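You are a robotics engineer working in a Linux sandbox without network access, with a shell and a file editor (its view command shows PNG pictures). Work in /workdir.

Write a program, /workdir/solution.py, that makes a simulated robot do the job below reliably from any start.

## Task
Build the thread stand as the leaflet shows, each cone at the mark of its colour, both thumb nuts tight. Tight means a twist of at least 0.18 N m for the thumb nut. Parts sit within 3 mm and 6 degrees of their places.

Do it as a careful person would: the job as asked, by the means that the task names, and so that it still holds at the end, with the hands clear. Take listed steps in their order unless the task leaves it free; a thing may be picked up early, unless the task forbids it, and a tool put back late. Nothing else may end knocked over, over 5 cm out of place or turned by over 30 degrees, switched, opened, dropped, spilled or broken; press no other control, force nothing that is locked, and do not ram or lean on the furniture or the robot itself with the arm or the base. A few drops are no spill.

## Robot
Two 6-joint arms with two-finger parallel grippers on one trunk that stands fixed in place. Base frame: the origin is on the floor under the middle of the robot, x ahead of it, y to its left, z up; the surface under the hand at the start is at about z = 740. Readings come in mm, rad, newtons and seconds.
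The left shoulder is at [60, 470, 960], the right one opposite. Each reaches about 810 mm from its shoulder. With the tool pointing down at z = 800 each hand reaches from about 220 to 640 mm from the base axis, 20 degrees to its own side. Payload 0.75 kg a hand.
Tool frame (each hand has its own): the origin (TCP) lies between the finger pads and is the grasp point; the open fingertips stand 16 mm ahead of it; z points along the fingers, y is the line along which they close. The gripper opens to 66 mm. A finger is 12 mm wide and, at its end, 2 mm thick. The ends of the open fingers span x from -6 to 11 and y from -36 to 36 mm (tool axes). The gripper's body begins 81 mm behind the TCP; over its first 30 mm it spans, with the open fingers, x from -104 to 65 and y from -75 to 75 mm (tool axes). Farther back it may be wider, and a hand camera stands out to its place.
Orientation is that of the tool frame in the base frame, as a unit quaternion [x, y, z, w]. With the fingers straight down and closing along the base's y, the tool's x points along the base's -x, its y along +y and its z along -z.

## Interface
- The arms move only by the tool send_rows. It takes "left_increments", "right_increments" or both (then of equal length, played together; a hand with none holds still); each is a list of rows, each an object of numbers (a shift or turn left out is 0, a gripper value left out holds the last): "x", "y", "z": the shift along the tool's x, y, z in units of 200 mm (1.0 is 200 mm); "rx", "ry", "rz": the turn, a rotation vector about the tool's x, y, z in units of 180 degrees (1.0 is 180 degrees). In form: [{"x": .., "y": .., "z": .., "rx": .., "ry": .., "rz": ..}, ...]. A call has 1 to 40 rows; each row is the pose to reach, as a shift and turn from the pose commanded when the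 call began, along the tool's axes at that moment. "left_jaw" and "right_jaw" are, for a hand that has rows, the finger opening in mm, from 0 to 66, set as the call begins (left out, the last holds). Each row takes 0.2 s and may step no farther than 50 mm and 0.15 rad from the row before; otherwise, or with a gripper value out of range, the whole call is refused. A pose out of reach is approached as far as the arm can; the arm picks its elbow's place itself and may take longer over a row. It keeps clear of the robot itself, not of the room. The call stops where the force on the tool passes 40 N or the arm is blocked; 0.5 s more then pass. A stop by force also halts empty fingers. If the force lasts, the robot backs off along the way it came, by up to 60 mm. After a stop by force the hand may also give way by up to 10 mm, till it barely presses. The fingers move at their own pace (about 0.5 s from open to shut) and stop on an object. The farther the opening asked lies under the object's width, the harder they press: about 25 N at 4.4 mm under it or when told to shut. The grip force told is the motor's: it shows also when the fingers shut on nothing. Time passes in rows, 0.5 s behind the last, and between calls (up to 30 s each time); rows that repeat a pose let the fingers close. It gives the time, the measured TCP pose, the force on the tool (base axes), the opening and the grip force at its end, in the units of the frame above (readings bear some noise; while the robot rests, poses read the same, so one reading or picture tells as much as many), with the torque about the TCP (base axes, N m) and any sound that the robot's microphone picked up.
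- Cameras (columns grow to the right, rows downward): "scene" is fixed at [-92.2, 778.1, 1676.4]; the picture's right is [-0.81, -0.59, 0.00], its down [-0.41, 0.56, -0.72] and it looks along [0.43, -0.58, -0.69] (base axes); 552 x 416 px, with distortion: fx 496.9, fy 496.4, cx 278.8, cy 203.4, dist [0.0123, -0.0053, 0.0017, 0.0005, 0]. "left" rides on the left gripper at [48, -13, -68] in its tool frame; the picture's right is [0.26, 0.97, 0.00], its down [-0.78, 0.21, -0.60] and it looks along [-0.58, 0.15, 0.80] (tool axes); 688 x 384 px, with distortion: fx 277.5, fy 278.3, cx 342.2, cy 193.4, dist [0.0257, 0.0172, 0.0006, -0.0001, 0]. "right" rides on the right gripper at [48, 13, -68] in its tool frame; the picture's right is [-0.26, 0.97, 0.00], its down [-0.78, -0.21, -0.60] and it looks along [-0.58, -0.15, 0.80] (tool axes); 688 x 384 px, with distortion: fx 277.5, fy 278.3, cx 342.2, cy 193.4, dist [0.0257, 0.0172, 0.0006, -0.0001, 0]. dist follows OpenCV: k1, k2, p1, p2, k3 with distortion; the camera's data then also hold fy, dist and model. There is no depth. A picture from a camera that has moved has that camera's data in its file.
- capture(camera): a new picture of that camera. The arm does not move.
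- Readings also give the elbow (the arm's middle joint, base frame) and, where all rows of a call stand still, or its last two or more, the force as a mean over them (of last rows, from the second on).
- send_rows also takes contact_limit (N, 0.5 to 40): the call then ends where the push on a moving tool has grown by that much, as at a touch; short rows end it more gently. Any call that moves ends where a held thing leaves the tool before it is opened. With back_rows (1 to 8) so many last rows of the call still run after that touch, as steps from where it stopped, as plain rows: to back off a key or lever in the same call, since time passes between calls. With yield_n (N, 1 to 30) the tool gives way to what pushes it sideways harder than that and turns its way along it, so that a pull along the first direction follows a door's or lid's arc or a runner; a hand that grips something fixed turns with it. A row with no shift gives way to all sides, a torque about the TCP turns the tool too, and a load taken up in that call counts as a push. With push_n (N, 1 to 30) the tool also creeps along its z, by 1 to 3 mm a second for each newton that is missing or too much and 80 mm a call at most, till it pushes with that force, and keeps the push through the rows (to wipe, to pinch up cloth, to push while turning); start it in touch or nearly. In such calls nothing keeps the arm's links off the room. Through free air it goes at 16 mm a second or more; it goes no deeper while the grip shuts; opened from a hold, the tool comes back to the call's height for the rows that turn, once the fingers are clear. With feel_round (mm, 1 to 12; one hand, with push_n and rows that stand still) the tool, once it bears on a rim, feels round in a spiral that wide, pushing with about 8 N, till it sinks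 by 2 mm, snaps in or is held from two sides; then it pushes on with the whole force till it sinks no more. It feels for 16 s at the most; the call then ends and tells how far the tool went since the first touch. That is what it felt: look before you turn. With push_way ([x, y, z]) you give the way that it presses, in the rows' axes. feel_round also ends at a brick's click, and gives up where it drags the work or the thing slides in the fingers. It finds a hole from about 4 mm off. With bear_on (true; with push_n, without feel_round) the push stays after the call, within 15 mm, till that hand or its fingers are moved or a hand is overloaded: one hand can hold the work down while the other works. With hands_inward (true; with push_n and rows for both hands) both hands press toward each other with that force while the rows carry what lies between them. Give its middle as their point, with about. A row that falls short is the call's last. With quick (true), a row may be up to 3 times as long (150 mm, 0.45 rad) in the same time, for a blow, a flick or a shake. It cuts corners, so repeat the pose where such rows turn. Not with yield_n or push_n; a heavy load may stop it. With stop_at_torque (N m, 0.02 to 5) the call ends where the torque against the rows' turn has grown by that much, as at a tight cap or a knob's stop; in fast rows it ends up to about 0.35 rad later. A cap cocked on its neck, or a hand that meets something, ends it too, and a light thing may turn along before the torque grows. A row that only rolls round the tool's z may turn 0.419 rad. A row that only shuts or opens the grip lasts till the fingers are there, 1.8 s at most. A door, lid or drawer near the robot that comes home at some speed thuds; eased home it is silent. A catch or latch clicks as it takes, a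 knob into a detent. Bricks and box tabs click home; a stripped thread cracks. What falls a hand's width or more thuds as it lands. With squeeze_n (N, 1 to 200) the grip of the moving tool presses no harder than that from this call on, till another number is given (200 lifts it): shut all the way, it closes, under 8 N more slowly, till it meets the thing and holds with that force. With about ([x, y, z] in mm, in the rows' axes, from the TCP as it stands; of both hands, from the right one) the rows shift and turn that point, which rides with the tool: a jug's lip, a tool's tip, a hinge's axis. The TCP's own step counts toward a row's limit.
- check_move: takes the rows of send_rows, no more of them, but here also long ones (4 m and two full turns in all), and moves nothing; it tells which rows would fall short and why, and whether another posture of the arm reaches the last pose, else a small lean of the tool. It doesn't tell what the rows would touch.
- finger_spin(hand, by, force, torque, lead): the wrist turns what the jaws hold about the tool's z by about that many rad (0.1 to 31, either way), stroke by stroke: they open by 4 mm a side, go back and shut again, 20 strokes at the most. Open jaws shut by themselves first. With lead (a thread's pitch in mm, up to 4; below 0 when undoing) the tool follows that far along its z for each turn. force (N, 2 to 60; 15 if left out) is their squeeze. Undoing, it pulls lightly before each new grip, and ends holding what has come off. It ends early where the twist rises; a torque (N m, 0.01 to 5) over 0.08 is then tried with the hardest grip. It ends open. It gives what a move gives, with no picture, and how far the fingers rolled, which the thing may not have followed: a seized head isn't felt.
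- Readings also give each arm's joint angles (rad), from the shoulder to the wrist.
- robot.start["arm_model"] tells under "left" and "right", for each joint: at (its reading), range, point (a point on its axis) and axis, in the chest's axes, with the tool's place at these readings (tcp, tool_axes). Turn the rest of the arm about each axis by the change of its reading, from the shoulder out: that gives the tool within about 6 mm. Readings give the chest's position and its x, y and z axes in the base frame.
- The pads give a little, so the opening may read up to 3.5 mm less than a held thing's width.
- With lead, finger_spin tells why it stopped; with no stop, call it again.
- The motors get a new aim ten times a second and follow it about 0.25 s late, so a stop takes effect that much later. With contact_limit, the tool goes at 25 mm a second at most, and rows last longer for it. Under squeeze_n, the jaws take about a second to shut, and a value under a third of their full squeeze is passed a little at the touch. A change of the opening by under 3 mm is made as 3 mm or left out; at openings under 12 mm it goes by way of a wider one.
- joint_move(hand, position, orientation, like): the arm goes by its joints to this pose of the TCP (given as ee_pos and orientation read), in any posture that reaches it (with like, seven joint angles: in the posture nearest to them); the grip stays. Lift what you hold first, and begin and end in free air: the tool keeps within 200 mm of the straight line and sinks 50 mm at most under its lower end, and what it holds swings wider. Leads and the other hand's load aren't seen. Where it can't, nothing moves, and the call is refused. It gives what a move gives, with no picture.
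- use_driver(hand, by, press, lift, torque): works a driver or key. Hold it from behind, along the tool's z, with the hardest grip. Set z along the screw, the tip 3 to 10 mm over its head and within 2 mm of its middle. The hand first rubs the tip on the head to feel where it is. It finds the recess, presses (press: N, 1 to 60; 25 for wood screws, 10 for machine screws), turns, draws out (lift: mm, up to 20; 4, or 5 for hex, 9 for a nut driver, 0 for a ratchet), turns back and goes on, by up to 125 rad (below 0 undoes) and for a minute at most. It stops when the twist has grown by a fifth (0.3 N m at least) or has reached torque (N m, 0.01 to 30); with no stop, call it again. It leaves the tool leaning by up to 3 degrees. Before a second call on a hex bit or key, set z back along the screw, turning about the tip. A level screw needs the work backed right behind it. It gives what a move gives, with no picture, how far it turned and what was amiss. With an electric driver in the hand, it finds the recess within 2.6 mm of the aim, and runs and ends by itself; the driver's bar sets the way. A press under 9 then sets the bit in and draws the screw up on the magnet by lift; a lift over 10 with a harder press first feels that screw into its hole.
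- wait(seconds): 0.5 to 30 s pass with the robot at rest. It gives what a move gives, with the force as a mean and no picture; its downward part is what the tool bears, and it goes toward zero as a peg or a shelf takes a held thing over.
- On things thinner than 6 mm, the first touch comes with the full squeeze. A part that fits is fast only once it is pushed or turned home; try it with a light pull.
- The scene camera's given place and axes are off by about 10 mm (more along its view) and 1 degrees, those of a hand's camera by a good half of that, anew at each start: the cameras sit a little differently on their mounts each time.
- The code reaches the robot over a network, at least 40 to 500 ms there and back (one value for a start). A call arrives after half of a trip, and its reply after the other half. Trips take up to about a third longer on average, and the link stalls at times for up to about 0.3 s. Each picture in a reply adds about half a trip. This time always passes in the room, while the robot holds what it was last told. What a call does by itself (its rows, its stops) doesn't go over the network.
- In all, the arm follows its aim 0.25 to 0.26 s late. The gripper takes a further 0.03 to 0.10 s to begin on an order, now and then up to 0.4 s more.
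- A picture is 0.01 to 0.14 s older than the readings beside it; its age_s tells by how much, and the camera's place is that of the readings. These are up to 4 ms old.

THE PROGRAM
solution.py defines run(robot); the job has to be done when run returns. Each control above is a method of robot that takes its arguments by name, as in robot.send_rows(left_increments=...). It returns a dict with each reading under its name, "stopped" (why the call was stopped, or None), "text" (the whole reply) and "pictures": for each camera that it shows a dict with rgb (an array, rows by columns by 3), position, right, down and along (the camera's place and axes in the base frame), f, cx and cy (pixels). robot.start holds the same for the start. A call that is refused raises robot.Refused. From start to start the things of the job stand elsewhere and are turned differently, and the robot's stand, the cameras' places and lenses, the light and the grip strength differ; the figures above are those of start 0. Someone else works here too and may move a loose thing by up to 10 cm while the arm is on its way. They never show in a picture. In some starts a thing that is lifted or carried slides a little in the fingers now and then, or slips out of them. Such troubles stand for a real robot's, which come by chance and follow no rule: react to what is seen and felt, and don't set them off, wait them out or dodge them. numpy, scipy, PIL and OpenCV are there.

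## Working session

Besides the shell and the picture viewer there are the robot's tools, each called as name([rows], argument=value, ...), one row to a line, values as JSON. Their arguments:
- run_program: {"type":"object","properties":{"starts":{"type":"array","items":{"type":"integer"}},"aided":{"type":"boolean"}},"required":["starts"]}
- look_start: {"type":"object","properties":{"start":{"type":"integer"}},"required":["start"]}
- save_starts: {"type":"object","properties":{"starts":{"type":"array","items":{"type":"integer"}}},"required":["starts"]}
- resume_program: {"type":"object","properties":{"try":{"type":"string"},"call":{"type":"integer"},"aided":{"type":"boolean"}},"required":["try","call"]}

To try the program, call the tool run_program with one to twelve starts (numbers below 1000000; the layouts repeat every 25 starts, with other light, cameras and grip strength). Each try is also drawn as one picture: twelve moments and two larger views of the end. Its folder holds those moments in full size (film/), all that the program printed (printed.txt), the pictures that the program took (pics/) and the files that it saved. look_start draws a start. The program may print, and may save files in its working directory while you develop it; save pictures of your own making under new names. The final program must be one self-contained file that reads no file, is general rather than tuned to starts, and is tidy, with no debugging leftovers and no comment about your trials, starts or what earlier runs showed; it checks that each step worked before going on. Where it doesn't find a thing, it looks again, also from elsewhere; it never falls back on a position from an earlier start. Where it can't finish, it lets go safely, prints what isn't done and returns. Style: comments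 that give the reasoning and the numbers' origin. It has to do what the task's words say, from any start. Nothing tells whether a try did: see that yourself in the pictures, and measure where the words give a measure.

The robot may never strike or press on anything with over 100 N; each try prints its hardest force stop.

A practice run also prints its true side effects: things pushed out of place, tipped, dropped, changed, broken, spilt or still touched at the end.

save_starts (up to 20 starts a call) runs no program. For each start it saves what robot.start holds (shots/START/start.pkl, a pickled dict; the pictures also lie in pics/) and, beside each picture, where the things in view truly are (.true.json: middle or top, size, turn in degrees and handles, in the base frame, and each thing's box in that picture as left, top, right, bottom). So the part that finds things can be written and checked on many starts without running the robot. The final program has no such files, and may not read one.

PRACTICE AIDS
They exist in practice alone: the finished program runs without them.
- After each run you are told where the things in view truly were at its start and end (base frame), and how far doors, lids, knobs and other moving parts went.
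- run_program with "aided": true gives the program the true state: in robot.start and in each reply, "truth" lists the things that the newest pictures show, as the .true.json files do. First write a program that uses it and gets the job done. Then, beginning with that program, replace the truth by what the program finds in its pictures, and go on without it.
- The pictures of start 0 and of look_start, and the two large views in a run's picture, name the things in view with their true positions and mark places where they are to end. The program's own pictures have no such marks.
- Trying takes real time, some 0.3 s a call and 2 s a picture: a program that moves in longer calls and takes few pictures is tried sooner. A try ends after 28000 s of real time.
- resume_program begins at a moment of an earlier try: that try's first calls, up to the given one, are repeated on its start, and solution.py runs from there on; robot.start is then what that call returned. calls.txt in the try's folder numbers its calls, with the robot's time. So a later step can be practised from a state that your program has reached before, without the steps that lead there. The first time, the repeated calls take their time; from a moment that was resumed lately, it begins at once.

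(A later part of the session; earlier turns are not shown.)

```bash
cd /workdir; cat src/f_world.py
```

```text
# ----------------------------------------------------------------------------
# The parts, and keeping track of them with the hands' cameras.
# ----------------------------------------------------------------------------

class Kind:
    """What the parts of one kind share.  turns: how many turns about z leave it the same.
    patch: the colour, height and half sizes (or radius) by which it is found.  lies: the
    tilts (degrees, from its shape) at which it can come to rest on the bench after a fall."""

    def __init__(self, name, count, shape, turns, patch=(None,), lies=()):
        self.name, self.count, self.shape, self.patch, self.lies = name, count, shape, patch, lies
        self.turns = standing(0, 0, 0, np.arange(turns) * 2 * np.pi / turns)
        self.round = turns == ROUND
        self.corners = shape.corners()
        points = np.vstack([self.corners] + [edge[0] for edge in shape.parts])
        self.outline = points[np.unique(np.round(points / 16), axis=0, return_index=True)[1]]
        self.radius, self.low, self.high = np.hypot(points[:, 0], points[:, 1]).max(), points.min(0), points.max(0)
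        self.middle = (self.low + self.high) / 2
        points = self.low + (self.high - self.low) * qmc.Halton(3, scramble=False).random(1500)
        self.body = points[shape.distance(points) < 0][:70]

    def level(self, shift):
        """The covariance of such a part that stands level and may be this far off."""
        return spread(shift, 0.05, 0.03, 0 if self.round else shift / max(self.radius, 30) / DEG)

    def askew(self, shift):
        """The covariance of such a part that lies anyhow, if its ends may be this far off."""
        x, y, z = np.maximum(self.high - self.middle, 20)
        deviations = shift / np.array([1, 1, 1, max(y, z), max(x, z), np.inf if self.round else max(x, y)])
        carry = adjoint(pose(self.middle))
        return carry @ np.diag(deviations ** 2) @ carry.T

    def slip(self, pinch):
        """The covariance of how such a part may slip in fingers that pinch it at this pose.  It
        slides and swings between the pads; only a round one can also tip across them."""
        across = 2.5 if self.round else 0.6
        deviations = np.array([3.0, 0.5, 3.0, across * DEG, 6.0 * DEG, across * DEG])
        return adjoint(pinch) @ np.diag(deviations ** 2) @ adjoint(pinch).T

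    def lowest(self, T):
        return apply(T, self.corners)[..., 2].min(-1)

    def lying(self, x, y, yaw, tilt):
        """Poses in which such a part touches the bench with this tilt, its middle over x, y."""
        T = standing(x, y, 0, yaw) @ pose(R=turn(1, tilt)) @ pose(-self.middle)
        return raised(T, TABLE_Z - self.lowest(T))

    def apart(self, A, B):
        """How far two poses differ at the worst corner, but for turns that leave the part the same."""
        return np.linalg.norm(apply(A @ self.turns, self.corners) - apply(B, self.corners), axis=-1).max(1).min()


ROUND = 24      # a round part is tried in steps of 15 degrees
FOOT = Kind("foot", 1, foot_shape(), 1, ("white", PLATE_TOP, 58, 205))
CONE = Kind("cone", 3, cone_shape(), ROUND, ("green", 8, 42), (0, 99, 45))
RACK = Kind("post rack", 1, rack_shape(), 2, ("dark", 12, 52, 22))
POST = Kind("post", 2, post_shape(), 4, ("white",), (0, 90))
BAR = Kind("bar", 1, bar_shape(), 2, ("white", REST_TOP + BAR_TOP, 12, 202), (0,))
RESTS = Kind("bar rest", 1, rests_shape(), 2)
DISH = Kind("dish", 3, dish_shape(), ROUND, ("white", 7, 53), (0,))
HOLDER = Kind("holder", 3, holder_shape(), ROUND, ("dark", 15, 14), (0, 98, 180))
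NUT = Kind("thumb nut", 2, nut_shape(), ROUND, ("dark", 12, 13.5), (0, 90, 180, 46))
LEAFLET = Kind("leaflet", 1, leaflet_shape(), 1)
SURROUNDINGS = surroundings_shape()

# Parts are searched for on the whole bench between its front edge and the wall.
CELL = 3.0
BENCH_X, BENCH_Y = np.meshgrid(np.arange(215, 830, CELL), np.arange(-430, 650, CELL), indexing="ij")
# A part in view has 0.6 to 1 of its edges found, clutter about 0.2, and a nut taken for a holder 0.5.
UNSEEN, SEEN, SURE = 0.27, 0.42, 0.62
FINGER_NOISE = np.diag([1.2, 0.6, 1.8, 0.016, 0.016, 0.016]) ** 2      # their rounded edges are vague
POST_PLAY = spread(0.5, 0.2, 0.7, 1.5)                                  # in a slot or socket
LIFT, RACK_LIFT = 25.0, 40.0
# Slides (mm) and swings (degrees) in the fingers are tried in steps that one fit can bridge.
SLIDES, SWINGS = range(-12, 25, 6), (-12, 0, 12)
# The colour marks on the foot's front: the middle line of each, and their height.
MARKS, MARK_HEIGHT = [polyline([(-58, y - 14, 9.3), (-58, y + 14, 9.3)], 8) for y in SPINDLES], 8.0
# Points all over the work place, from the leaflet's lower edge.
WORK_PLACE = np.array(list(itertools.product(np.arange(BENCH_FRONT + 25, 100, 35), np.arange(-420, 480, 35), [12])))


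class Part(Frame):
    def __init__(self, belief, kind):
        super().__init__(belief, None, np.eye(4), spread())
        self.kind, self.lost, self.place = kind, True, None
        self.strayed = False        # whether it has ever left its place unseen
        self.slack = spread()       # how it may move unnoticed where it now is
        self.lift = 0.0             # how far it has to go straight up to be free
        self.colours = []           # views of its coloured spots: number, size in the picture, colour

    def rest(self, parent, local, covariance, slack, lift):
        if self.place:
            self.place.part, self.place.done, self.place = None, False, None
        self.put(parent, local, covariance)
        self.slack, self.lift, self.lost = slack, lift, False

    def stand(self, T, covariance):
        self.rest(None, T, covariance, self.kind.level(3.0), LIFT)

    def held_at(self, local):
        """Takes the part to have this pose in the fingers of the arm that it rides on."""
        self.local, self.slack = local, self.kind.slip(inverse(local) @ pose(self.parent.pinch))

    @property
    def fallen(self):
        return tilt_of(self.pose) > 25 * DEG

    def colour(self, spot=0):
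        """The median of the three largest views of a spot; None if it has not been seen."""
        views = sorted((view for view in self.colours if view[0] == spot), key=lambda view: view[1])[-3:]
        return np.median([view[2] for view in views], 0) if views else None


class Shot:
    """A picture of one hand's camera, with the state of the arms at that time."""

    def __init__(self, arm, q, view):
        self.arm, self.q, self.gap, self.view = arm, q, arm.gap, view
        self.other_arm = arm.other.spheres(arm.other.q, arm.other.gap)
        self.fits, self.missed = {}, []

    def mask_fingers(self):
        covered, g = np.zeros_like(self.view.clear), self.gap / 2
        corners = np.array([(-1.8, g, 16), (8.1, g, 16), (8.1, g + 1.9, 16), (15.6, g + 19, -23),
                            (16.6, g + 60, -24), (-32, g + 90, -60), (-32, g + 8, -66), (-1.8, g, 16)])
        for way in (1, -1):
            uv = self.view.pixels(apply(inverse(self.arm.camera.local), polyline(corners * (1, way, 1), 12)))
            cv2.fillPoly(covered, [np.clip(uv, -3000, 3000).round().astype(np.int32)], 1)
        self.view.clear = 1 - cv2.dilate(covered, np.ones((9, 9), np.uint8))

    @property
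    def camera(self):
        return self.arm.tool(self.q) @ self.arm.camera.local

    def expect(self, frame):
        """A frame's pose as the camera has it, its twist for each error of the filter,
        and the covariances of that twist: by the readings' noise alone, and in all."""
        tool = self.arm.locate(self.q)
        (camera, own), (T, J) = self.arm.camera.locate(tool), tool if frame is self.arm else frame.locate()
        T = inverse(camera) @ T
        H = J - adjoint(inverse(T)) @ own
        carry = adjoint(inverse(self.arm.camera.local @ T))
        noise = FINGER_NOISE if frame is self.arm else carry @ READING_NOISE @ carry.T * (not frame.rides_on(self.arm))
        return T, H, noise, H @ frame.belief.covariance @ H.T + noise

    def absorb(self, frame, fit):
        T, H, noise, _ = self.expect(frame)
        frame.belief.update(H, fit.information, fit.pull_from(T), noise)
        self.fits[frame] = fit

    def hidden(self, points, parts):
        """Whether these parts or the other arm hide points given in the camera's frame."""
        camera = self.camera
        centres, radii = apply(inverse(camera), self.other_arm[0]), self.other_arm[1]
        ahead = unit(points) @ centres.T
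        along = np.clip(ahead, 0, np.linalg.norm(points, axis=1)[:, None])
        hidden = ((centres * centres).sum(1) - along * (2 * ahead - along) < radii ** 2).any(1)
        for part in parts:
            back = inverse(part.pose) @ camera
            hidden |= part.kind.shape.hides(back[:3, 3], apply(back, points), 0.8)
        return hidden

    def plain(self, points, parts):
        """Whether these points of the room are in plain view."""
        points = apply(inverse(self.camera), points)
        return (points[:, 2] > 30) & self.view.shows(self.view.pixels(points)) & ~self.hidden(points, parts)

    def measure(self, kind, T, covariance, parts):
        """Fits a kind of part near T (camera frame), where these parts don't hide it."""
        fit = self.view.fit(kind.shape, T, covariance, lambda points: self.hidden(points, parts))
        return fit if fit and fit.amount >= 5 else None

    def likeness(self, colour, parts):
        """For each pixel: how much it has this colour, judged against the wooden top (so whatever
        the light), and whether it can tell, being clear of the fingers and these parts."""
        rgb = self.view.rgb + 2
        red, green, blue = rgb[::4, ::4].reshape(-1, 3).T
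        wooden = (abs(blue / red - 0.53) < 0.19) & (abs(green / red - 0.77) < 0.15) & (red > 60)
        wood = np.median(np.c_[red, green, blue][wooden], 0) if wooden.sum() > 50 else (180, 145, 100)
        red, green, blue = np.moveaxis(rgb / wood, -1, 0)
        light = np.maximum(red, green)
        # In grain and shadow the wood keeps its blue at 0.76 to 1.1 of its red, and its light over 0.42.
        vivid = np.maximum(green - 1.5 * red, 0.76 - blue / red) / 0.1
        score = {"white": np.minimum((blue - 1.2) / 0.3, (red - 0.8) / 0.2), "green": (green - 1.5 * red) / 0.2,
                 "dark": (0.58 - light) / 0.2, "vivid": vivid, "deep": np.maximum(vivid, (0.5 - light) / 0.1),
                 "strange": np.max([blue / red - 1.1, 0.76 - blue / red, 0.42 - light], 0) / 0.1}[colour]
        clear = self.view.without(self.hidden(1500 * self.view.rays(), parts))
        return (np.dstack([np.clip(score, 0, 1), np.ones_like(score)]) * clear).astype(np.float32)


class Tally:
    """The likenesses of several shots, to be looked up at points of the room."""

    def __init__(self, likenesses):
        self.layers = [(inverse(shot.camera), shot.view, image) for shot, image in likenesses.items()]

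    def at(self, points):
        """How many of the shots show the colour at each point, and how many can tell."""
        total = 0
        for back, view, image in self.layers:
            seen = apply(back, points)
            total = total + sample(image, np.where(seen[..., 2:] > 30, view.pixels(seen), -9), cv2.BORDER_CONSTANT)
        return np.moveaxis(total, -1, 0)


def bench_plane(level):
    return np.dstack([BENCH_X, BENCH_Y, np.full_like(BENCH_X, TABLE_Z + level)])


def peaks(rating, bench, least, apart):
    """The cells of the bench's grid with the highest ratings, one by one, leaving out the neighbours' places."""
    points = apply(inverse(bench), bench_plane(10).reshape(-1, 3))
    rating = rating * ((SURROUNDINGS.distance(points) > 0) & (points[:, 0] > BENCH_FRONT)).reshape(rating.shape)
    while rating.max() > least:
        cell = np.unravel_index(rating.argmax(), rating.shape)
        yield cell
        rating[np.hypot(BENCH_X - BENCH_X[cell], BENCH_Y - BENCH_Y[cell]) < apart] = 0


def patches(shots, kind, parts, bench, count):
    """The likeliest poses of a kind on the bench, by its colour patch in these shots.
    Each shot is laid on the plane of the patch, where all views of it coincide."""
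    colour, level, *size = kind.patch
    total, views = Tally({shot: shot.likeness(colour, parts) for shot in shots}).at(bench_plane(level))
    maps = total / np.maximum(views, 1), np.minimum(views, 1)
    half = int((np.linalg.norm(size) + 20) / CELL)
    offsets = np.dstack(np.mgrid[-half:half + 1, -half:half + 1]) * CELL
    yaws = DEG * (np.zeros(1) if kind.round else np.arange(-90, 90, 8) if kind is RACK else np.arange(-42, 43, 1.5))
    ratings = np.zeros((len(yaws), *BENCH_X.shape), np.float32)
    for rating, yaw in zip(ratings, yaws):
        x, y = np.moveaxis(np.abs(offsets @ turn(2, yaw)[:2, :2]), -1, 0)
        beyond = np.hypot(x, y) - size[0] if kind.round else np.maximum(x - size[0], y - size[1])
        for sign, mask in ((1, beyond < 0), (-1, (beyond > 6) & (beyond < 18))):      # the patch, a band round it
            kernel = (mask / mask.sum()).astype(np.float32)
            amount, shown = (cv2.filter2D(m, -1, kernel, borderType=cv2.BORDER_CONSTANT) for m in maps)
            rating += sign * amount / np.maximum(shown, 0.4)
    cells = itertools.islice(peaks(ratings.max(0), bench, 0.3, 1.8 * min(size)), count)
    return [standing(BENCH_X[cell], BENCH_Y[cell], TABLE_Z + REST_TOP * (kind is BAR), yaws[ratings.argmax(0)[cell]])
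            for cell in cells]


class World:
    """Both arms and all parts.  A part is lost until a picture has shown it."""

    def __init__(self, robot):
        self.belief = Belief()
        self.left, self.right = self.arms = [Arm(robot, side, self.belief) for side in ("left", "right")]
        self.left.other, self.right.other = self.right, self.left
        self.parts = [Part(self.belief, kind) for kind in (FOOT, CONE, RACK, POST, BAR, RESTS, DISH, HOLDER, NUT, LEAFLET)
                      for _ in range(kind.count)]
        self.foot, self.rack, self.bar, self.rests, self.leaflet = (
            self.of(kind)[0] for kind in (FOOT, RACK, BAR, RESTS, LEAFLET))
        self.leaflet.stand(standing(650, 105, TABLE_Z), spread(60, yaw=1.5))    # at the back of the work place
        self.probe = Frame(self.belief, None, np.eye(4), spread())      # stands in for a part being tried
        self.open_view = {}                                             # each camera's view past open fingers
        self.odds = np.ones(len(WORK_PLACE))                            # of finding a lost part at each point
        self.trail = []                                                 # the last shots since a part was lost

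    def of(self, kind):
        return [part for part in self.parts if part.kind is kind]

    def lost(self):
        return [part for part in self.parts if part.lost]

    def known(self, but=()):
        return [part for part in self.parts if not any(part.rides_on(other) for other in [*self.lost(), *but])]

    def shoot(self, arm, fingers=False):
        shot = Shot(arm, arm.q, View(arm.robot.capture(camera=arm.side)["pictures"][arm.side]))
        if fingers:         # they tell how the camera sits on the hand
            T, _, _, covariance = shot.expect(arm)
            fit = shot.view.fit(fingers_shape(shot.gap), T, covariance)
            if fit and fit.support > 0.55:
                shot.absorb(arm, fit)
        shot.mask_fingers()
        self.open_view.setdefault(arm, shot.view)
        return shot

    def match(self, shot, part):
        """Whether the shot shows the part about where it is believed; None if it can't tell."""
        others = [other for other in self.known() if other is not part]
        T, _, _, tight = shot.expect(part)
        fit = shot.measure(part.kind, T, tight + part.slack / 25, others)
        if part.parent in self.arms and not (fit and fit.support > 0.9):
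            fit = self.catch_up(shot, part, fit, others)
            T, _, _, tight = shot.expect(part)
        elif fit and fit.support < SURE:
            wide = shot.measure(part.kind, T, tight + part.slack, others)
            fit = wide if wide and wide.support > fit.support + 0.08 else fit
        if fit is None or fit.support < SEEN:
            return False if fit and fit.support < UNSEEN and fit.amount > 9 else None
        if fit.evidence(T, tight + part.slack) > fit.evidence(T, tight) + 2:       # it has moved
            part.loosen(part.slack)
        shot.absorb(part, fit)
        self.note_colours(shot, part, others)
        return True

    def catch_up(self, shot, part, fit, others, rounds=2):
        """A load may have slid or swung in the fingers by more than one fit can follow.  It is tried
        from several such poses and taken to one that explains clearly more edges, if any: the
        farther off, the more.  Gives the best fit."""
        (T, _, _, tight), pinch, start = shot.expect(part), part.parent.pinch, part.local
        down, least, best = unit(-part.parent.pose[2, :3] * (1, 0, 1)), max(fit.merit if fit else 0, 0) + 0.8, None
        for slide, swing in itertools.product(SLIDES, SWINGS):
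            local = pose(pinch, turn(1, swing * DEG)) @ pose(slide * down - pinch) @ start
            trial = shot.measure(part.kind, T @ inverse(start) @ local, tight + part.slack, others)
            if trial and trial.support > SURE:
                way = untwist(inverse(T) @ trial.pose)
                merit = trial.merit - 0.1 * np.sqrt(way @ np.linalg.solve(part.slack, way))
                if merit > least:
                    fit, least, best = trial, merit, local
        if best is None:
            return fit
        part.held_at(best)
        part.loosen(part.slack)
        return self.catch_up(shot, part, fit, others, rounds - 1) if rounds > 1 else fit

    def note_colours(self, shot, part, others):
        """Notes the colour of a cone's thread, or of each mark on the foot's front."""
        T = shot.expect(part)[0]
        eye = inverse(T)[:3, 3]
        if part.kind is FOOT:
            spots, across = MARKS, MARK_HEIGHT * UP
        elif part.kind is CONE:
            out = unit(eye * (1, 1, 0))
            spots, across = [23.4 * out + polyline([55 * UP, 115 * UP], 8)], 20 * np.cross(UP, out)
        else:
            return
        for number, spot in enumerate(spots):
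            uv = shot.view.pixels(apply(T, spot))
            sides = np.array([uv[-1] - uv[0], shot.view.pixels(apply(T, spot[4] + across)) - uv[4]])
            size = abs(np.linalg.det(sides)) / np.linalg.norm(sides, axis=1).max()      # its narrow side, in px
            clear = shot.plain(apply(part.pose, spot), others) & ~part.kind.shape.hides(eye, spot, -0.4)
            if size > 6.5 and clear.sum() > 5:      # narrower, it takes on the colours beside it
                part.colours.append((number, size, np.median(shot.view.colours(uv[clear]), 0) * shot.view.gain))

    def confirm(self, shots, kind, T, covariance):
        """How well the shots bear out a part near T, with the best shot and its fit."""
        self.probe.put(None, T, covariance)
        others, fits = [part for part in self.known() if kind is not FOOT or part is not self.foot], []
        for shot in shots:
            seen, _, _, wide = shot.expect(self.probe)
            fits.append((shot, shot.measure(kind, seen, wide, others)))
        fits = [(shot, fit) for shot, fit in fits if fit]
        if not fits:
            return 0, None, None
        support = np.average([fit.support for _, fit in fits], weights=[fit.amount for _, fit in fits])
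        return support, *max(fits, key=lambda pair: (pair[1].support - UNSEEN) * pair[1].amount)

    def anchor(self, shots):
        """An arm's first pictures may be centimetres off.  The foot, found by its colour in
        the shot that shows it best, ties that arm to the other."""
        trials = [(*self.confirm([shot], FOOT, T, FOOT.level(5)), T)
                  for shot in shots for T in patches([shot], FOOT, [], self.leaflet.pose, 1)]
        trials = [trial for trial in trials if trial[0] > SURE and trial[2].amount > 25]
        if not trials:
            raise Trouble(f"the {shots[0].arm.side} camera does not show the foot")
        _, shot, fit, T = max(trials, key=lambda trial: trial[2].merit)
        if self.foot.lost:
            self.foot.stand(T, FOOT.level(40))
        shot.absorb(self.foot, fit)

    def chart(self, shots):
        """Finds the parts in shots of both arms, and with them where each arm truly is."""
        for arm in self.arms:
            self.anchor([shot for shot in shots if shot.arm is arm])
        for shot in shots:
            self.match(shot, self.foot)
            self.match(shot, self.leaflet)
        self.find(shots)
        self.refilter(shots)
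        for arm in self.arms:
            fits = [shot.fits[self.foot] for shot in shots if shot.arm is arm and self.foot in shot.fits]
            if sum(fit.merit > 2.5 for fit in fits) < 2:
                raise Trouble(f"the {arm.side} camera's pictures of the foot do not agree")

    def find(self, shots):
        """Searches the shots for lost parts that stand as at the start, the large ones
        first: they hide the rest.  One that may have fallen is left to a closer search."""
        for kinds in ([FOOT], [CONE], [RACK], [POST], [BAR], [DISH], [HOLDER, NUT]):
            lost = [part for part in self.lost()
                    if part.kind in kinds and (part.kind in (FOOT, RACK, POST) or not part.strayed)]
            if not lost or kinds == [POST] and self.rack.lost:
                continue
            if kinds == [POST]:
                poses, covariance = [self.rack.pose @ pose((x, 0, RACK_FLOOR)) for x in RACK_SLOTS], 3 * POST_PLAY
            else:
                poses = patches(shots, kinds[0], self.known(), self.leaflet.pose, len(lost) + 2)
                covariance = kinds[0].level(5)
            trials = [max(((*self.confirm(shots, kind, T, covariance), kind, T) for kind in kinds),
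                          key=lambda trial: trial[0]) for T in poses]
            trials = [trial for trial in trials if trial[0] > (SURE if NUT in kinds else SEEN)]
            for _, best, fit, kind, T in sorted(trials, key=lambda trial: (UNSEEN - trial[0]) * trial[2].amount ** 0.5):
                part = next((part for part in lost if part.lost and part.kind is kind), None)
                rivals = [other for other in self.known() if other.kind in kinds]
                if part and all(np.linalg.norm((other.pose - T)[:3, 3]) > 1.5 * kind.radius for other in rivals):
                    self.restore(part, T)
                    best.absorb(part, fit)
                    for shot in shots:
                        if shot is not best:
                            self.match(shot, part)
        for shot in shots if self.lost() else []:
            points = apply(self.leaflet.pose, WORK_PLACE)
            near = np.linalg.norm(points - shot.camera[:3, 3], axis=1) < 450
            self.odds[near & shot.plain(points, self.known())] *= 0.3

    def lose(self, part):
        """A part that has gone is most likely within 10 cm of where it was."""
        part.stand(part.pose, spread())
        part.lost, part.strayed, part.colours, self.trail = True, True, part.colours * (part is self.foot), []
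        away = np.linalg.norm((apply(self.leaflet.pose, WORK_PLACE) - part.pose[:3, 3])[:, :2], axis=1)
        self.odds = np.maximum(self.odds, 1 + 30 * np.exp(-(away / 110) ** 2))

    def restore(self, part, T):
        part.stand(T, part.kind.level(20))
        if part.kind is POST:
            part.rest(self.rack, inverse(self.rack.pose) @ T, POST_PLAY, POST_PLAY, RACK_LIFT)
        if part.kind is BAR:
            self.rests.stand(raised(T, -REST_TOP), spread())

    def refilter(self, shots):
        """The first updates were made about poses that were far off.  This forgets what
        they taught, starts from where they led, and takes in all the shots anew."""
        for shot in shots:
            for part in self.known([self.rests]):
                self.match(shot, part)
        self.belief.forget()
        for shot in shots:
            for frame, fit in list(shot.fits.items()):
                shot.absorb(frame, fit)

    def look(self, arm):
        """Takes a picture and refines all that it shows.  A loose part that has gone from its
        place is lost.  While one is, it may be what hides another, so no more are given up."""
        shot = self.shoot(arm)
        parts = sorted(self.known([self.rests]), key=lambda part: not part.rides_on(arm))
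        shot.missed = [part for part in parts if self.match(shot, part) is False]
        for part in [] if self.lost() else shot.missed:
            if part.parent in (None, self.rack) and part is not self.leaflet and part in self.known():
                self.lose(part)
        self.find([shot])
        self.trail = self.trail[-5:] + [shot] if self.lost() else []
        return shot
```

```bash
cd /workdir; cat src/g_trace.py; cat tools/devrun.py; cat tools/ckload.py
```

```text
# ----------------------------------------------------------------------------
# Finding a part that has fallen, however it lies.
# ----------------------------------------------------------------------------

LIKELY, CERTAIN = 0.25, 0.55        # how well its trace is filled; how many of its edges are found


def filled(tally, points):
    """1 where all shots show something strange, 0 where none can tell, and below 0 once a third show wood."""
    strange, views = tally.at(points)
    return (3 * strange - 2 * views) / np.maximum(views, 2)


class Tracer(World):
    """What is neither wood nor a known part leaves a trace in the shots.  A lost part is first
    laid into the space that all traces share, then fitted to the edges of each shot in turn."""

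    def __init__(self, robot):
        super().__init__(robot)
        self.random = np.random.default_rng(0)

    def trace_in(self, shot, kind):
        """Like Shot.likeness.  On bare wood all that is strange counts.  Against the grey mat and the white
        parts only a deep colour does, or white against the mat; before the bench only a vivid colour."""
        camera = inverse(self.leaflet.pose) @ shot.camera
        eye, rays = camera[:3, 3], shot.view.rays() @ camera[:3, :3].T
        ground = eye + rays * (eye[2] - 1) / np.maximum(-rays[:, 2:], 0.01)
        before = ground[:, 0] < BENCH_FRONT + 6
        foreign, known = before | SURROUNDINGS.hides(eye, ground, 0), self.known()
        own = (shot.likeness("white", known) if kind.patch[0] == "white" else
               shot.likeness("deep", [part for part in known if part.kind.patch[0] != "white"]))
        trace = np.maximum(shot.likeness("strange", known) * shot.view.without(foreign | (ground[:, 1] < MAT_EDGE)),
                           own[..., :1] * shot.view.without(foreign))
        return np.maximum(trace, shot.likeness("vivid", known)[..., :1] * shot.view.without(~before) * (kind is CONE))

    def lay_in(self, tally, kind, x, y):
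        """The poses near x, y that fill the trace best, with their scores.  Each way
        in which the part may lie is improved on its own, by random nudges."""
        yaws = np.arange(ROUND) * 2 * np.pi / ROUND
        T = np.vstack([kind.lying(x, y, yaws if tilt % 180 else yaws[:ROUND // len(kind.turns)], tilt * DEG)
                       for tilt in kind.lies])
        sizes = np.r_[(kind.high - kind.middle) + 12, 0.5, 0.5, 0.5]
        for generation in range(24):
            shape = (len(T), 30)
            nudges = (sizes * self.random.standard_normal((*shape, 6)) * (self.random.random((*shape, 6)) < 0.4)
                      * 0.03 ** self.random.random((*shape, 1)))
            nudges[:, 0] = 0
            pivots = self.random.choice(kind.body, shape)
            turns = Rotation.from_rotvec(nudges[..., 3:].reshape(-1, 3)).as_matrix().reshape(*shape, 3, 3)
            trials = T[:, None] @ pose(pivots + nudges[..., :3], turns) @ pose(-pivots)
            heights = kind.lowest(trials) - TABLE_Z     # it most likely touches the bench
            aloft = np.maximum(heights, -20 * (kind is CONE)) * (np.arange(shape[1]) % 2 == 0)
            trials = raised(trials, aloft - heights)
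            scores = filled(tally, apply(trials, kind.body)).mean(-1) - np.abs(aloft) / 300
            order = np.argsort(-scores.max(1))[:max(12, len(T) - 3 * (generation > 3))]
            T, scores = trials[order, scores[order].argmax(1)], scores[order].max(1)
        distinct = []
        for score, candidate in zip(scores, T):
            if score > max(LIKELY, scores[0] - 0.25) and all(kind.apart(candidate, other) > 12 for _, other in distinct):
                distinct.append((score, candidate))
        return distinct

    def bear_out(self, kind, T):
        """Fits a kind near T to the shots, the nearest first.  Gives the share of its edges
        that they all find for one pose (0 unless three show it from different sides), and that pose."""
        trial, noise, others = Frame(Belief(), None, T, kind.askew(4)), kind.askew(0.6), self.known()
        rays = {shot: apply(T, kind.middle) - shot.camera[:3, 3] for shot in self.trail}
        shots = sorted(rays, key=lambda shot: np.linalg.norm(rays[shot]))
        for shot in shots:
            seen = inverse(shot.camera) @ trial.local
            fit = shot.measure(kind, seen, trial.belief.covariance + noise, others)
            if fit and fit.support > SEEN:
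                trial.belief.update(np.eye(6), fit.information, fit.pull_from(seen), noise)
        fits = {shot: shot.measure(kind, inverse(shot.camera) @ trial.local, noise, others) for shot in shots}
        sides = unit(np.array([rays[shot] for shot in shots if fits[shot] and fits[shot].support > SEEN]).reshape(-1, 3))
        if len(sides) < 3 or cdist(sides, sides).max() < 0.5:
            return 0, T
        supports, amounts = zip(*((fit.support, fit.amount) for fit in fits.values() if fit))
        return np.average(supports, weights=amounts), trial.local

    def trace(self):
        """Searches the last shots for the lost parts.  Gives the points of what needs more looks, the likeliest first."""
        hints = []
        for part in self.lost() if self.trail else []:
            kind = part.kind
            if not kind.lies:
                continue
            tally = Tally({shot: self.trace_in(shot, kind) for shot in self.trail})
            rating = np.max([cv2.GaussianBlur(filled(tally, bench_plane(level)).clip(0, 1), (0, 0), min(kind.high[:2]) / 2.5 / CELL)
                             for level in (6, 18, 32)], 0)
            cells = itertools.islice(peaks(rating, self.leaflet.pose, LIKELY, 1.5 * kind.high.max()), 3)
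            laid = sorted((pair for cell in cells for pair in self.lay_in(tally, kind, BENCH_X[cell], BENCH_Y[cell])),
                          key=lambda pair: -pair[0])
            support, T = max((self.bear_out(kind, T) for _, T in laid[:10 * (len(self.trail) > 2)]),
                             key=lambda pair: pair[0], default=(0, None))
            if support > CERTAIN:
                self.recover(part, T)
            else:
                hints += [(score, apply(T, kind.body)) for score, T in laid]
        return [points for _, points in sorted(hints, key=lambda hint: -hint[0])]

    def recover(self, part, T):
        """Takes a lost part to be near T: level on the bench if it looks so, else askew."""
        kind, (x, y, _) = part.kind, apply(T, part.kind.middle)
        if kind.round:      # so that one of its turns has the fingers' closing line level
            T = standing(*T[:3, 3], np.arctan2(T[1, 2], T[0, 2])) @ pose(R=turn(1, tilt_of(T)))
        level = kind.lying(x, y, yaw_of(T), 0.0)
        if kind.apart(T, level) < 3.5:
            part.stand(level, kind.level(3))
        else:
            part.rest(None, T, kind.askew(2), kind.askew(3), LIFT)
        if kind is POST and tilt_of(T) < 25 * DEG:      # it may stand in the rack or a socket
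            part.lift = RACK_LIFT
        for shot in self.trail:
            self.match(shot, part)


# ============================ development wrapper ============================
exec(open('/workdir/tools/devlib.py').read())
import os, traceback
_LOG=open('log.txt','w',buffering=1)
def say(*a): print(*a,file=_LOG)
class _Rec:
    def __init__(s,r,n=0): s._r=r; s.start=r.start; s.Refused=r.Refused; s.n=n; s.last=r.start; s.t=0; s.f=open('replies.pkl','wb'); s.truth={}; s.seen=[]; s._save('start',{},r.start)
    def _save(s,name,kw,o):
        pickle.dump((s.n,name,kw,{k:({c:{a:b for a,b in p.items() if a!='rgb'} for c,p in v.items()} if k=='pictures' else v) for k,v in o.items()}),s.f); s.f.flush()
    def __getattr__(s,name):
        if name.startswith('_'): raise AttributeError(name)
        f=getattr(s._r,name)
        def g(**kw):
            o=f(**kw); s.n+=1; s.t=o.get('time_s',s.t); s._save(name,kw,o)
            if name=='capture':
                s.truth=o.get('truth') or []; s.seen=s.truth+[t for t in s.seen if all(u['name']!=t['name'] or np.linalg.norm(np.subtract(u['centre'],t['centre']))>25 for u in s.truth)][:25]
            else: s.last=o
            extra=[l for l in o['text'].split('\n') if not l.startswith(('time_s','left_','right_','chest','left joints','right joints','taken'))]
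            if extra or o['stopped']: say(f'   #{s.n} {name}:',o['stopped'],extra)
            return o
        return g
    def __getstate__(s): return {}
def _wrap(cls,name,before=None,after=None):
    f=getattr(cls,name)
    def g(self,*a,**k):
        c=before(self,*a,**k) if before else None
        r=f(self,*a,**k)
        if after: after(self,r,c,*a,**k)
        return r
    setattr(cls,name,g)
def _tag(): return f'#{_R.n} t{_R.t:.0f}'
def _glide(arm,r,c,goal,step=8,**k):
    pt=arm.load.local[:3,3] if arm.load else np.zeros(3); m=arm.miss(goal,pt); z=apply(goal,pt)[2]
    say(f'   {_tag()} {arm.side[0]} glide z{z-740:.1f} miss {m} rot {untwist(inverse(goal)@arm.pose)[3:]/DEG} F {arm.force} g{arm.gap} lag {((arm.q-arm.aim)*1000).round().astype(int)}',r or '')
_wrap(Arm,'glide',after=_glide)
def _follow_b(arm,path,free=True,hold=0):
    if len(path)==1 and hold: return arm.q.copy(),path[0]-arm.q
def _follow(arm,r,c,path,free=True,hold=0):
    if c and _INTAP: say(f'      trim asked {(c[1]*1000).round(1)} got {((arm.q-c[0])*1000).round(1)}')
    if _INTIGHT and not free: say(f'      turn n{len(path)} T {arm.torque[2]:.2f} F {arm.force} g{arm.gap}')
_INTAP=[]; _INTIGHT=[]
_wrap(Arm,'follow',before=_follow_b,after=_follow)
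def _tap(arm,r,c,goal,point,within): _INTAP.clear(); say(f'   {_tag()} TAP beside {r} ended {arm.miss(goal,point)} F {arm.force}')
_wrap(Arm,'tap',before=lambda *a:_INTAP.append(1),after=_tap)
_wrap(Hunt,'failed',before=lambda s,o: say('   FAILED',np.array(o).ravel()))
_wrap(Handler,'tighten',before=lambda s,n:(_INTIGHT.append(1),say(f'{_tag()} TIGHTEN')),after=lambda *a:_INTIGHT.clear())
_wrap(Handler,'stroke',after=lambda s,r,c,*a: say('   stroke',len(r),'lean',180-tilt_of(r[0])/DEG))
def _seated(s,r,c,place):
    off=inverse(place.pose)@place.part.pose; m=place.kind.high[2]/2*UP; say(f'{_tag()} SEATED {place.name} {r} off {apply(off,m)-m} tilt {tilt_of(off)/DEG:.1f}')
_wrap(Job,'seated',after=_seated)
_wrap(Job,'cone_for',after=lambda s,r,c,place: say('   COLOURS marks',[s.foot.colour(k) for k in range(3)],'cones',[c.colour() for c in s.of(CONE)],'chosen',r.colour()))
_wrap(World,'lose',before=lambda s,p: say('   LOSE',p.kind.name))
_wrap(Job,'withdraw',before=lambda s,arm: arm is s.left and (_INTAP.clear(),_INTIGHT.clear(),say(f'{_tag()} SETBACK',sys.exc_info()[1])))
_wrap(Arm,'set_jaw',after=lambda arm,r,c,*a,**k: say(f'   {_tag()} {arm.side[0]} jaw {a} -> {arm.gap} f{arm.grip_force} F {arm.force}'))
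_wrap(Handler,'travel',before=lambda s,*a,**k:(time.process_time(),_R.t),after=lambda s,r,c,arm,T,*a,**k: say(f'  {_tag()} {arm.side[0]} travel {T[:3,3].round()} miss {arm.miss(T,np.zeros(3))} cpu {time.process_time()-c[0]:.1f} dur {_R.t-c[1]:.1f}'))
_wrap(Handler,'pick',before=lambda s,m,*a,**k: say(f'{_tag()} PICK {m.part.kind.name} at {m.part.pose[:3,3].round()} by {m.arm.side} lean {180-tilt_of(m.part.pose@m.grip)/DEG:.0f} score {m.score:.1f}'))
_wrap(Handler,'put',before=lambda s,arm,place,*a,**k: say(f'{_tag()} PUT {place.name} at {place.pose[:3,3].round()}'))
def _shoot(s,shot,c,*a,**k): shot.n=_R.n; shot.rejected={}; _SHOTS.append(shot)
_SHOTS=[]
_wrap(World,'shoot',after=_shoot)
def _measure(shot,fit,c,kind,*a):
    shot.lastfit=fit
_wrap(Shot,'measure',after=_measure)
def _match(s,r,c,shot,part):
    if not r and getattr(shot,'lastfit',None): shot.rejected[part]=shot.lastfit
_wrap(World,'match',after=_match)
def _flush():
    os.makedirs('ov',exist_ok=True)
    for sh in _SHOTS: cv2.imwrite(f'ov/{sh.n:04d}.jpg',overlay(sh),[cv2.IMWRITE_JPEG_QUALITY,92])
    _SHOTS.clear()
def _look_b(s,arm,*a,**k): return {p:(p.local.copy(),p.pose) for p in s.parts},time.process_time()
def _look(s,shot,c,arm,*a,**k):
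    t=''
    for p in s.parts:
        d=untwist(inverse(c[0][p][0])@p.local); f=shot.fits.get(p)
        if p is arm.load or p is s.foot and f or np.abs(d[:3]).max()>.7 or p in shot.missed:
            g=f or shot.rejected.get(p)
            t+=f' {p.kind.name[:5]}'+('*' if p is arm.load else '')+(f'[{100*g.support:.0f}/{g.amount:.0f}]' if g else '')+('MISS' if p in shot.missed else '')+('LOST' if p.lost else '')+(f'{d[:3].round(1)}{(d[3:]/DEG).round(1)}' if np.abs(d[:3]).max()>.15 else '')
    say(f'  {_tag()} {arm.side[0]} look cpu {time.process_time()-c[1]:.1f}:{t}'); _flush()
_wrap(World,'look',before=_look_b,after=_look)
def _survey(s,*a,**k):
    _flush(); say('leaflet',s.leaflet.pose[:3,3],'zeros',[(a.zeros*1000).round() for a in s.arms])
    st=int(os.getcwd().split('start')[-1])%25
    if st<20: report(s,truth_of(st),say)
_wrap(Handler,'survey',after=_survey)
def _near(p):
    c=[t for t in _R.seen if NAMES.get(t['name']) is p.kind]; m=apply(p.pose,p.kind.middle)
    t=min(c,key=lambda t:np.linalg.norm(t['centre']-m),default=None)
    return f"belief {m.round()} tilt {tilt_of(p.pose)/DEG:.0f} truth "+(f"{t['centre']} tilt {t['tilt']}" if t else '-')
_wrap(Tracer,'recover',after=lambda s,r,c,p,T: say(f'{_tag()} RECOVER {p.kind.name} {_near(p)}'))
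_wrap(Tracer,'trace',before=lambda s:time.process_time(),after=lambda s,r,c: (r or s.lost()) and say(f'  {_tag()} trace cpu {time.process_time()-c:.1f} hints',[h.mean(0).round().tolist() for h in r[:3]]))
_wrap(Tracer,'bear_out',after=lambda s,r,c,k,T: r[0]>.3 and say(f'     bear {r[0]:.2f} {apply(r[1],k.middle).round()} tilt {tilt_of(r[1])/DEG:.0f}'))
_wrap(Job,'next_move',before=lambda s,p:time.process_time(),after=lambda s,r,c,p: r and say(f'  plan cpu {time.process_time()-c:.1f} {r[0].part.kind.name} {_near(r[0].part)} -> {r[1].name} {r[1].pose[:3,3].round()} tilt {tilt_of(r[1].pose)/DEG:.0f}'))
def _dump(s,path):
    os.makedirs(os.path.dirname(path),exist_ok=True)
    class P(pickle.Pickler):
        def persistent_id(_,o): return ('kind',o.name) if isinstance(o,Kind) else ('robot',) if isinstance(o,_Rec) else ('class',o.__name__) if isinstance(o,type) and globals().get(o.__name__) is o else None
    keep=s.open_view
    if path[0]=='l': s.open_view={}
    P(open(path,'wb')).dump(s); s.open_view=keep
def _checkpoint(s,*a,**k): _dump(s,f'ck/{_R.n:04d}.pkl'); say(f'== checkpoint {_R.n}')
_wrap(World,'look',before=lambda s,arm,*a,**k:_dump(s,f'lk/{_R.n+1:04d}.pkl'))
_wrap(Job,'advance',before=_checkpoint)
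def _restore(path,robot):
    kinds={k.name:k for k in globals().values() if isinstance(k,Kind)}
    class U(pickle.Unpickler):
        def persistent_load(_,i): return kinds[i[1]] if i[0]=='kind' else robot if i[0]=='robot' else globals()[i[1]]
    return U(open(path,'rb')).load()
_plain_run=run
def run(robot):
    global _R
    st=os.getcwd().split('start')[-1]; cfg=json.load(open('/workdir/resume.json')).get(st) if os.path.exists('/workdir/resume.json') and 'arm_model' not in robot.start or robot.start.get('time_s',1)>0 else None
    _R=_Rec(robot,cfg[1] if cfg else 0); t0=time.time()
    try:
        if cfg:
            job=_restore(f'/workdir/runs/{cfg[0]}/ck/{cfg[1]:04d}.pkl',_R)
            if os.path.exists('/workdir/tools/hook.py'): exec(open('/workdir/tools/hook.py').read(),globals()); hook(job)
            else: job.build()
        else: _plain_run(_R)
    except BaseException:
        say(traceback.format_exc()); print(traceback.format_exc()[-300:])
    _flush(); print(f'calls {_R.n} sim {_R.t:.0f} real {time.time()-t0:.0f} cpu {time.process_time():.0f}')
import glob,pickle,sys,time,json,os
for f in sorted(glob.glob('/workdir/src/[a-z]_*.py')): exec(open(f).read())
exec(open('/workdir/tools/devlib.py').read())
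def restore(path,robot=None):
    kinds={k.name:k for k in globals().values() if isinstance(k,Kind)}
    class U(pickle.Unpickler):
        def persistent_load(_,i): return kinds[i[1]] if i[0]=='kind' else robot if i[0]=='robot' else globals()[i[1]]
    w=U(open(path,'rb')).load(); w.left.other,w.right.other=w.right,w.left; return w
exec(open('/workdir/tools/reps.py').read())
_RC={}
def load_shot(run,n,w=None):
    """the world just before look n, and that shot"""
    if run not in _RC:
        reps=replies(run); pics=[p for p in sorted(glob.glob(f'/workdir/runs/{run}/pics/*.png'),key=lambda p:int(os.path.basename(p).split('_')[0])) if not os.path.basename(p).startswith('000')]
        _RC[run]=reps,dict(zip([k for k in sorted(reps) if reps[k][0]=='capture'],pics))
    reps,pics=_RC[run]; w0=restore(f'/workdir/runs/{run}/lk/{n:04d}.pkl'); side=reps[n][1]['camera']; arm=getattr(w0,side)
    pic=dict(reps[n][2]['pictures'][side]); pic['rgb']=cv2.imread(pics[n])[:,:,::-1]
    sh=Shot(arm,arm.q,View(pic)); sh.mask_fingers(); sh.n=n; sh.truth=reps[n][2].get('truth')
    if w: sh.arm=getattr(w,side)
    return w or w0,sh
```

```bash
cd /workdir; grep -n -E "PICK|PUT|SETBACK|SEATED|RECOVER|LOSE|plan cpu" runs/022_start17/log.txt | cut -c1-200 | tail -60
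```

```text
198:  plan cpu 0.6 holder belief [531.  33. 757.] tilt 0 truth [536.0, 32.0, 757.0] tilt 0 -> the right holder [426. -53. 777.] tilt 0
199:#175 t326 PICK holder at [531.  33. 740.] by left lean 25 score 13.6
213:#187 t344 PUT the right holder at [426. -53. 777.]
237:#209 t383 SEATED the right holder True off [0.18 0.12 0.03] tilt 0.4
239:  plan cpu 0.3 holder belief [540. 117. 757.] tilt 0 truth [546.0, 116.0, 757.0] tilt 0 -> the middle holder [425.  57. 777.] tilt 0
240:#209 t383 PICK holder at [540. 117. 740.] by left lean 25 score 13.3
254:#221 t407 PUT the middle holder at [425.  57. 777.]
273:#238 t434 SEATED the middle holder True off [0.11 0.23 0.2 ] tilt 0.3
275:  plan cpu 20.6 cone belief [573. 368. 827.] tilt 0 truth [580.0, 367.0, 824.0] tilt 0 -> a free spot [554. 352. 740.] tilt 0
276:#238 t434 PICK cone at [573. 368. 740.] by left lean 30 score 15.7
290:#250 t470 PUT a free spot at [554. 352. 740.]
300:  plan cpu 0.1 holder belief [698. 359. 757.] tilt 0 truth [707.0, 355.0, 757.0] tilt 0 -> the left holder [425. 167. 777.] tilt 0
301:#258 t482 PICK holder at [698. 359. 740.] by left lean 20 score 8.3
315:#270 t501 PUT the left holder at [425. 167. 777.]
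334:#287 t534 SEATED the left holder True off [ 0.21 -0.25 -0.  ] tilt 0.4
336:  plan cpu 22.7 thumb nut belief [594. -94. 749.] tilt 0 truth [597.0, -97.0, 749.0] tilt 0 -> a free spot [344. -20. 740.] tilt 0
337:#287 t534 PICK thumb nut at [594. -94. 740.] by right lean 20 score 9.9
353:#301 t581 PUT a free spot at [344. -20. 740.]
363:  plan cpu 0.6 post belief [600. 249. 866.] tilt 0 truth [606.0, 246.0, 866.0] tilt 0 -> the right post [ 426. -130.  756.] tilt 0
364:#309 t596 PICK post at [600. 249. 747.] by left lean 45 score 7.9
382:#325 t624 PUT the right post at [ 425. -131.  756.]
405:#346 t662 SEATED the right post True off [ 0.1  -0.27 -0.55] tilt 0.1
407:  plan cpu 0.1 post belief [540. 255. 866.] tilt 0 truth [547.0, 253.0, 866.0] tilt 0 -> the left post [425. 244. 756.] tilt 0
408:#346 t662 PICK post at [540. 255. 748.] by left lean 35 score 10.0
422:#358 t683 PUT the left post at [425. 244. 756.]
446:#380 t726 SEATED the left post True off [ 0.01  0.09 -1.13] tilt 0.1
449:  plan cpu 0.1 cone belief [441. 357. 827.] tilt 0 truth [448.0, 356.0, 824.0] tilt 0 -> the right cone [425. -53. 759.] tilt 0
450:#380 t726 PICK cone at [441. 357. 740.] by left lean 30 score 10.2
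463:#391 t744 PUT the right cone at [425. -53. 759.]
482:#408 t786 SEATED the right cone True off [-0.53  0.43  0.35] tilt 0.2
485:  plan cpu 0.1 cone belief [285. 416. 827.] tilt 0 truth [292.0, 416.0, 824.0] tilt 0 -> the middle cone [425.  57. 759.] tilt 0
486:#408 t786 PICK cone at [285. 416. 740.] by left lean 20 score 10.7
500:#420 t805 PUT the middle cone at [425.  57. 759.]
518:#436 t836 SEATED the middle cone True off [ 0.32 -0.98  0.9 ] tilt 0.4
521:  plan cpu 0.1 cone belief [556. 351. 827.] tilt 0 truth [563.0, 349.0, 824.0] tilt 0 -> the left cone [425. 167. 759.] tilt 0
522:#436 t836 PICK cone at [556. 351. 740.] by left lean 30 score 11.1
535:#447 t853 PUT the left cone at [425. 167. 759.]
553:#463 t882 SEATED the left cone True off [-0.28  0.77  0.55] tilt 0.2
555:  plan cpu 0.0 bar belief [288. 127. 758.] tilt 0 truth [293.0, 127.0, 758.0] tilt 0 -> the guide bar [426.  57. 970.] tilt 0
560:#467 t893 PICK bar at [288. 127. 754.] by left lean 10 score 13.2
575:#480 t910 PUT the guide bar at [426.  57. 970.]
650:#549 t992 SEATED the guide bar True off [0.58 0.1  0.39] tilt 0.1
652:  plan cpu 0.5 thumb nut belief [345. -20. 749.] tilt 0 truth [348.0, -20.0, 749.0] tilt 0 -> the right thumb nut [ 427. -130.  979.] tilt 0
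653:#549 t992 PICK thumb nut at [345. -20. 740.] by right lean 20 score 11.0
668:#562 t1013 PUT the right thumb nut at [ 427. -130.  979.]
831:#735 t1299 SEATED the right thumb nut True off [-0.43 -0.22  0.29] tilt 0.0
833:  plan cpu 13.2 thumb nut belief [565. -42. 749.] tilt 0 truth [568.0, -44.0, 749.0] tilt 0 -> a free spot [342. 105. 740.] tilt 0
834:#735 t1299 PICK thumb nut at [565. -42. 740.] by right lean 30 score 8.6
841:   LOSE thumb nut
843:#742 t1324 SETBACK the thumb nut has been moved
853:#747 t1342 RECOVER thumb nut belief [599.  27. 749.] tilt 0 truth [603.0, 24.0, 749.0] tilt 0
854:#747 t1342 SETBACK no way is found to bring the left thumb nut
856:#747 t1342 SETBACK no way is found to bring the left thumb nut
858:#747 t1342 SETBACK no way is found to bring the left thumb nut
860:#747 t1342 SETBACK no way is found to bring the left thumb nut
862:#747 t1342 SETBACK no way is found to bring the left thumb nut
864:#747 t1342 SETBACK no way is found to bring the left thumb nut
866:#747 t1342 SETBACK no way is found to bring the left thumb nut
868:#747 t1342 SETBACK no way is found to bring the left thumb nut
870:#747 t1342 SETBACK no way is found to bring the left thumb nut
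```

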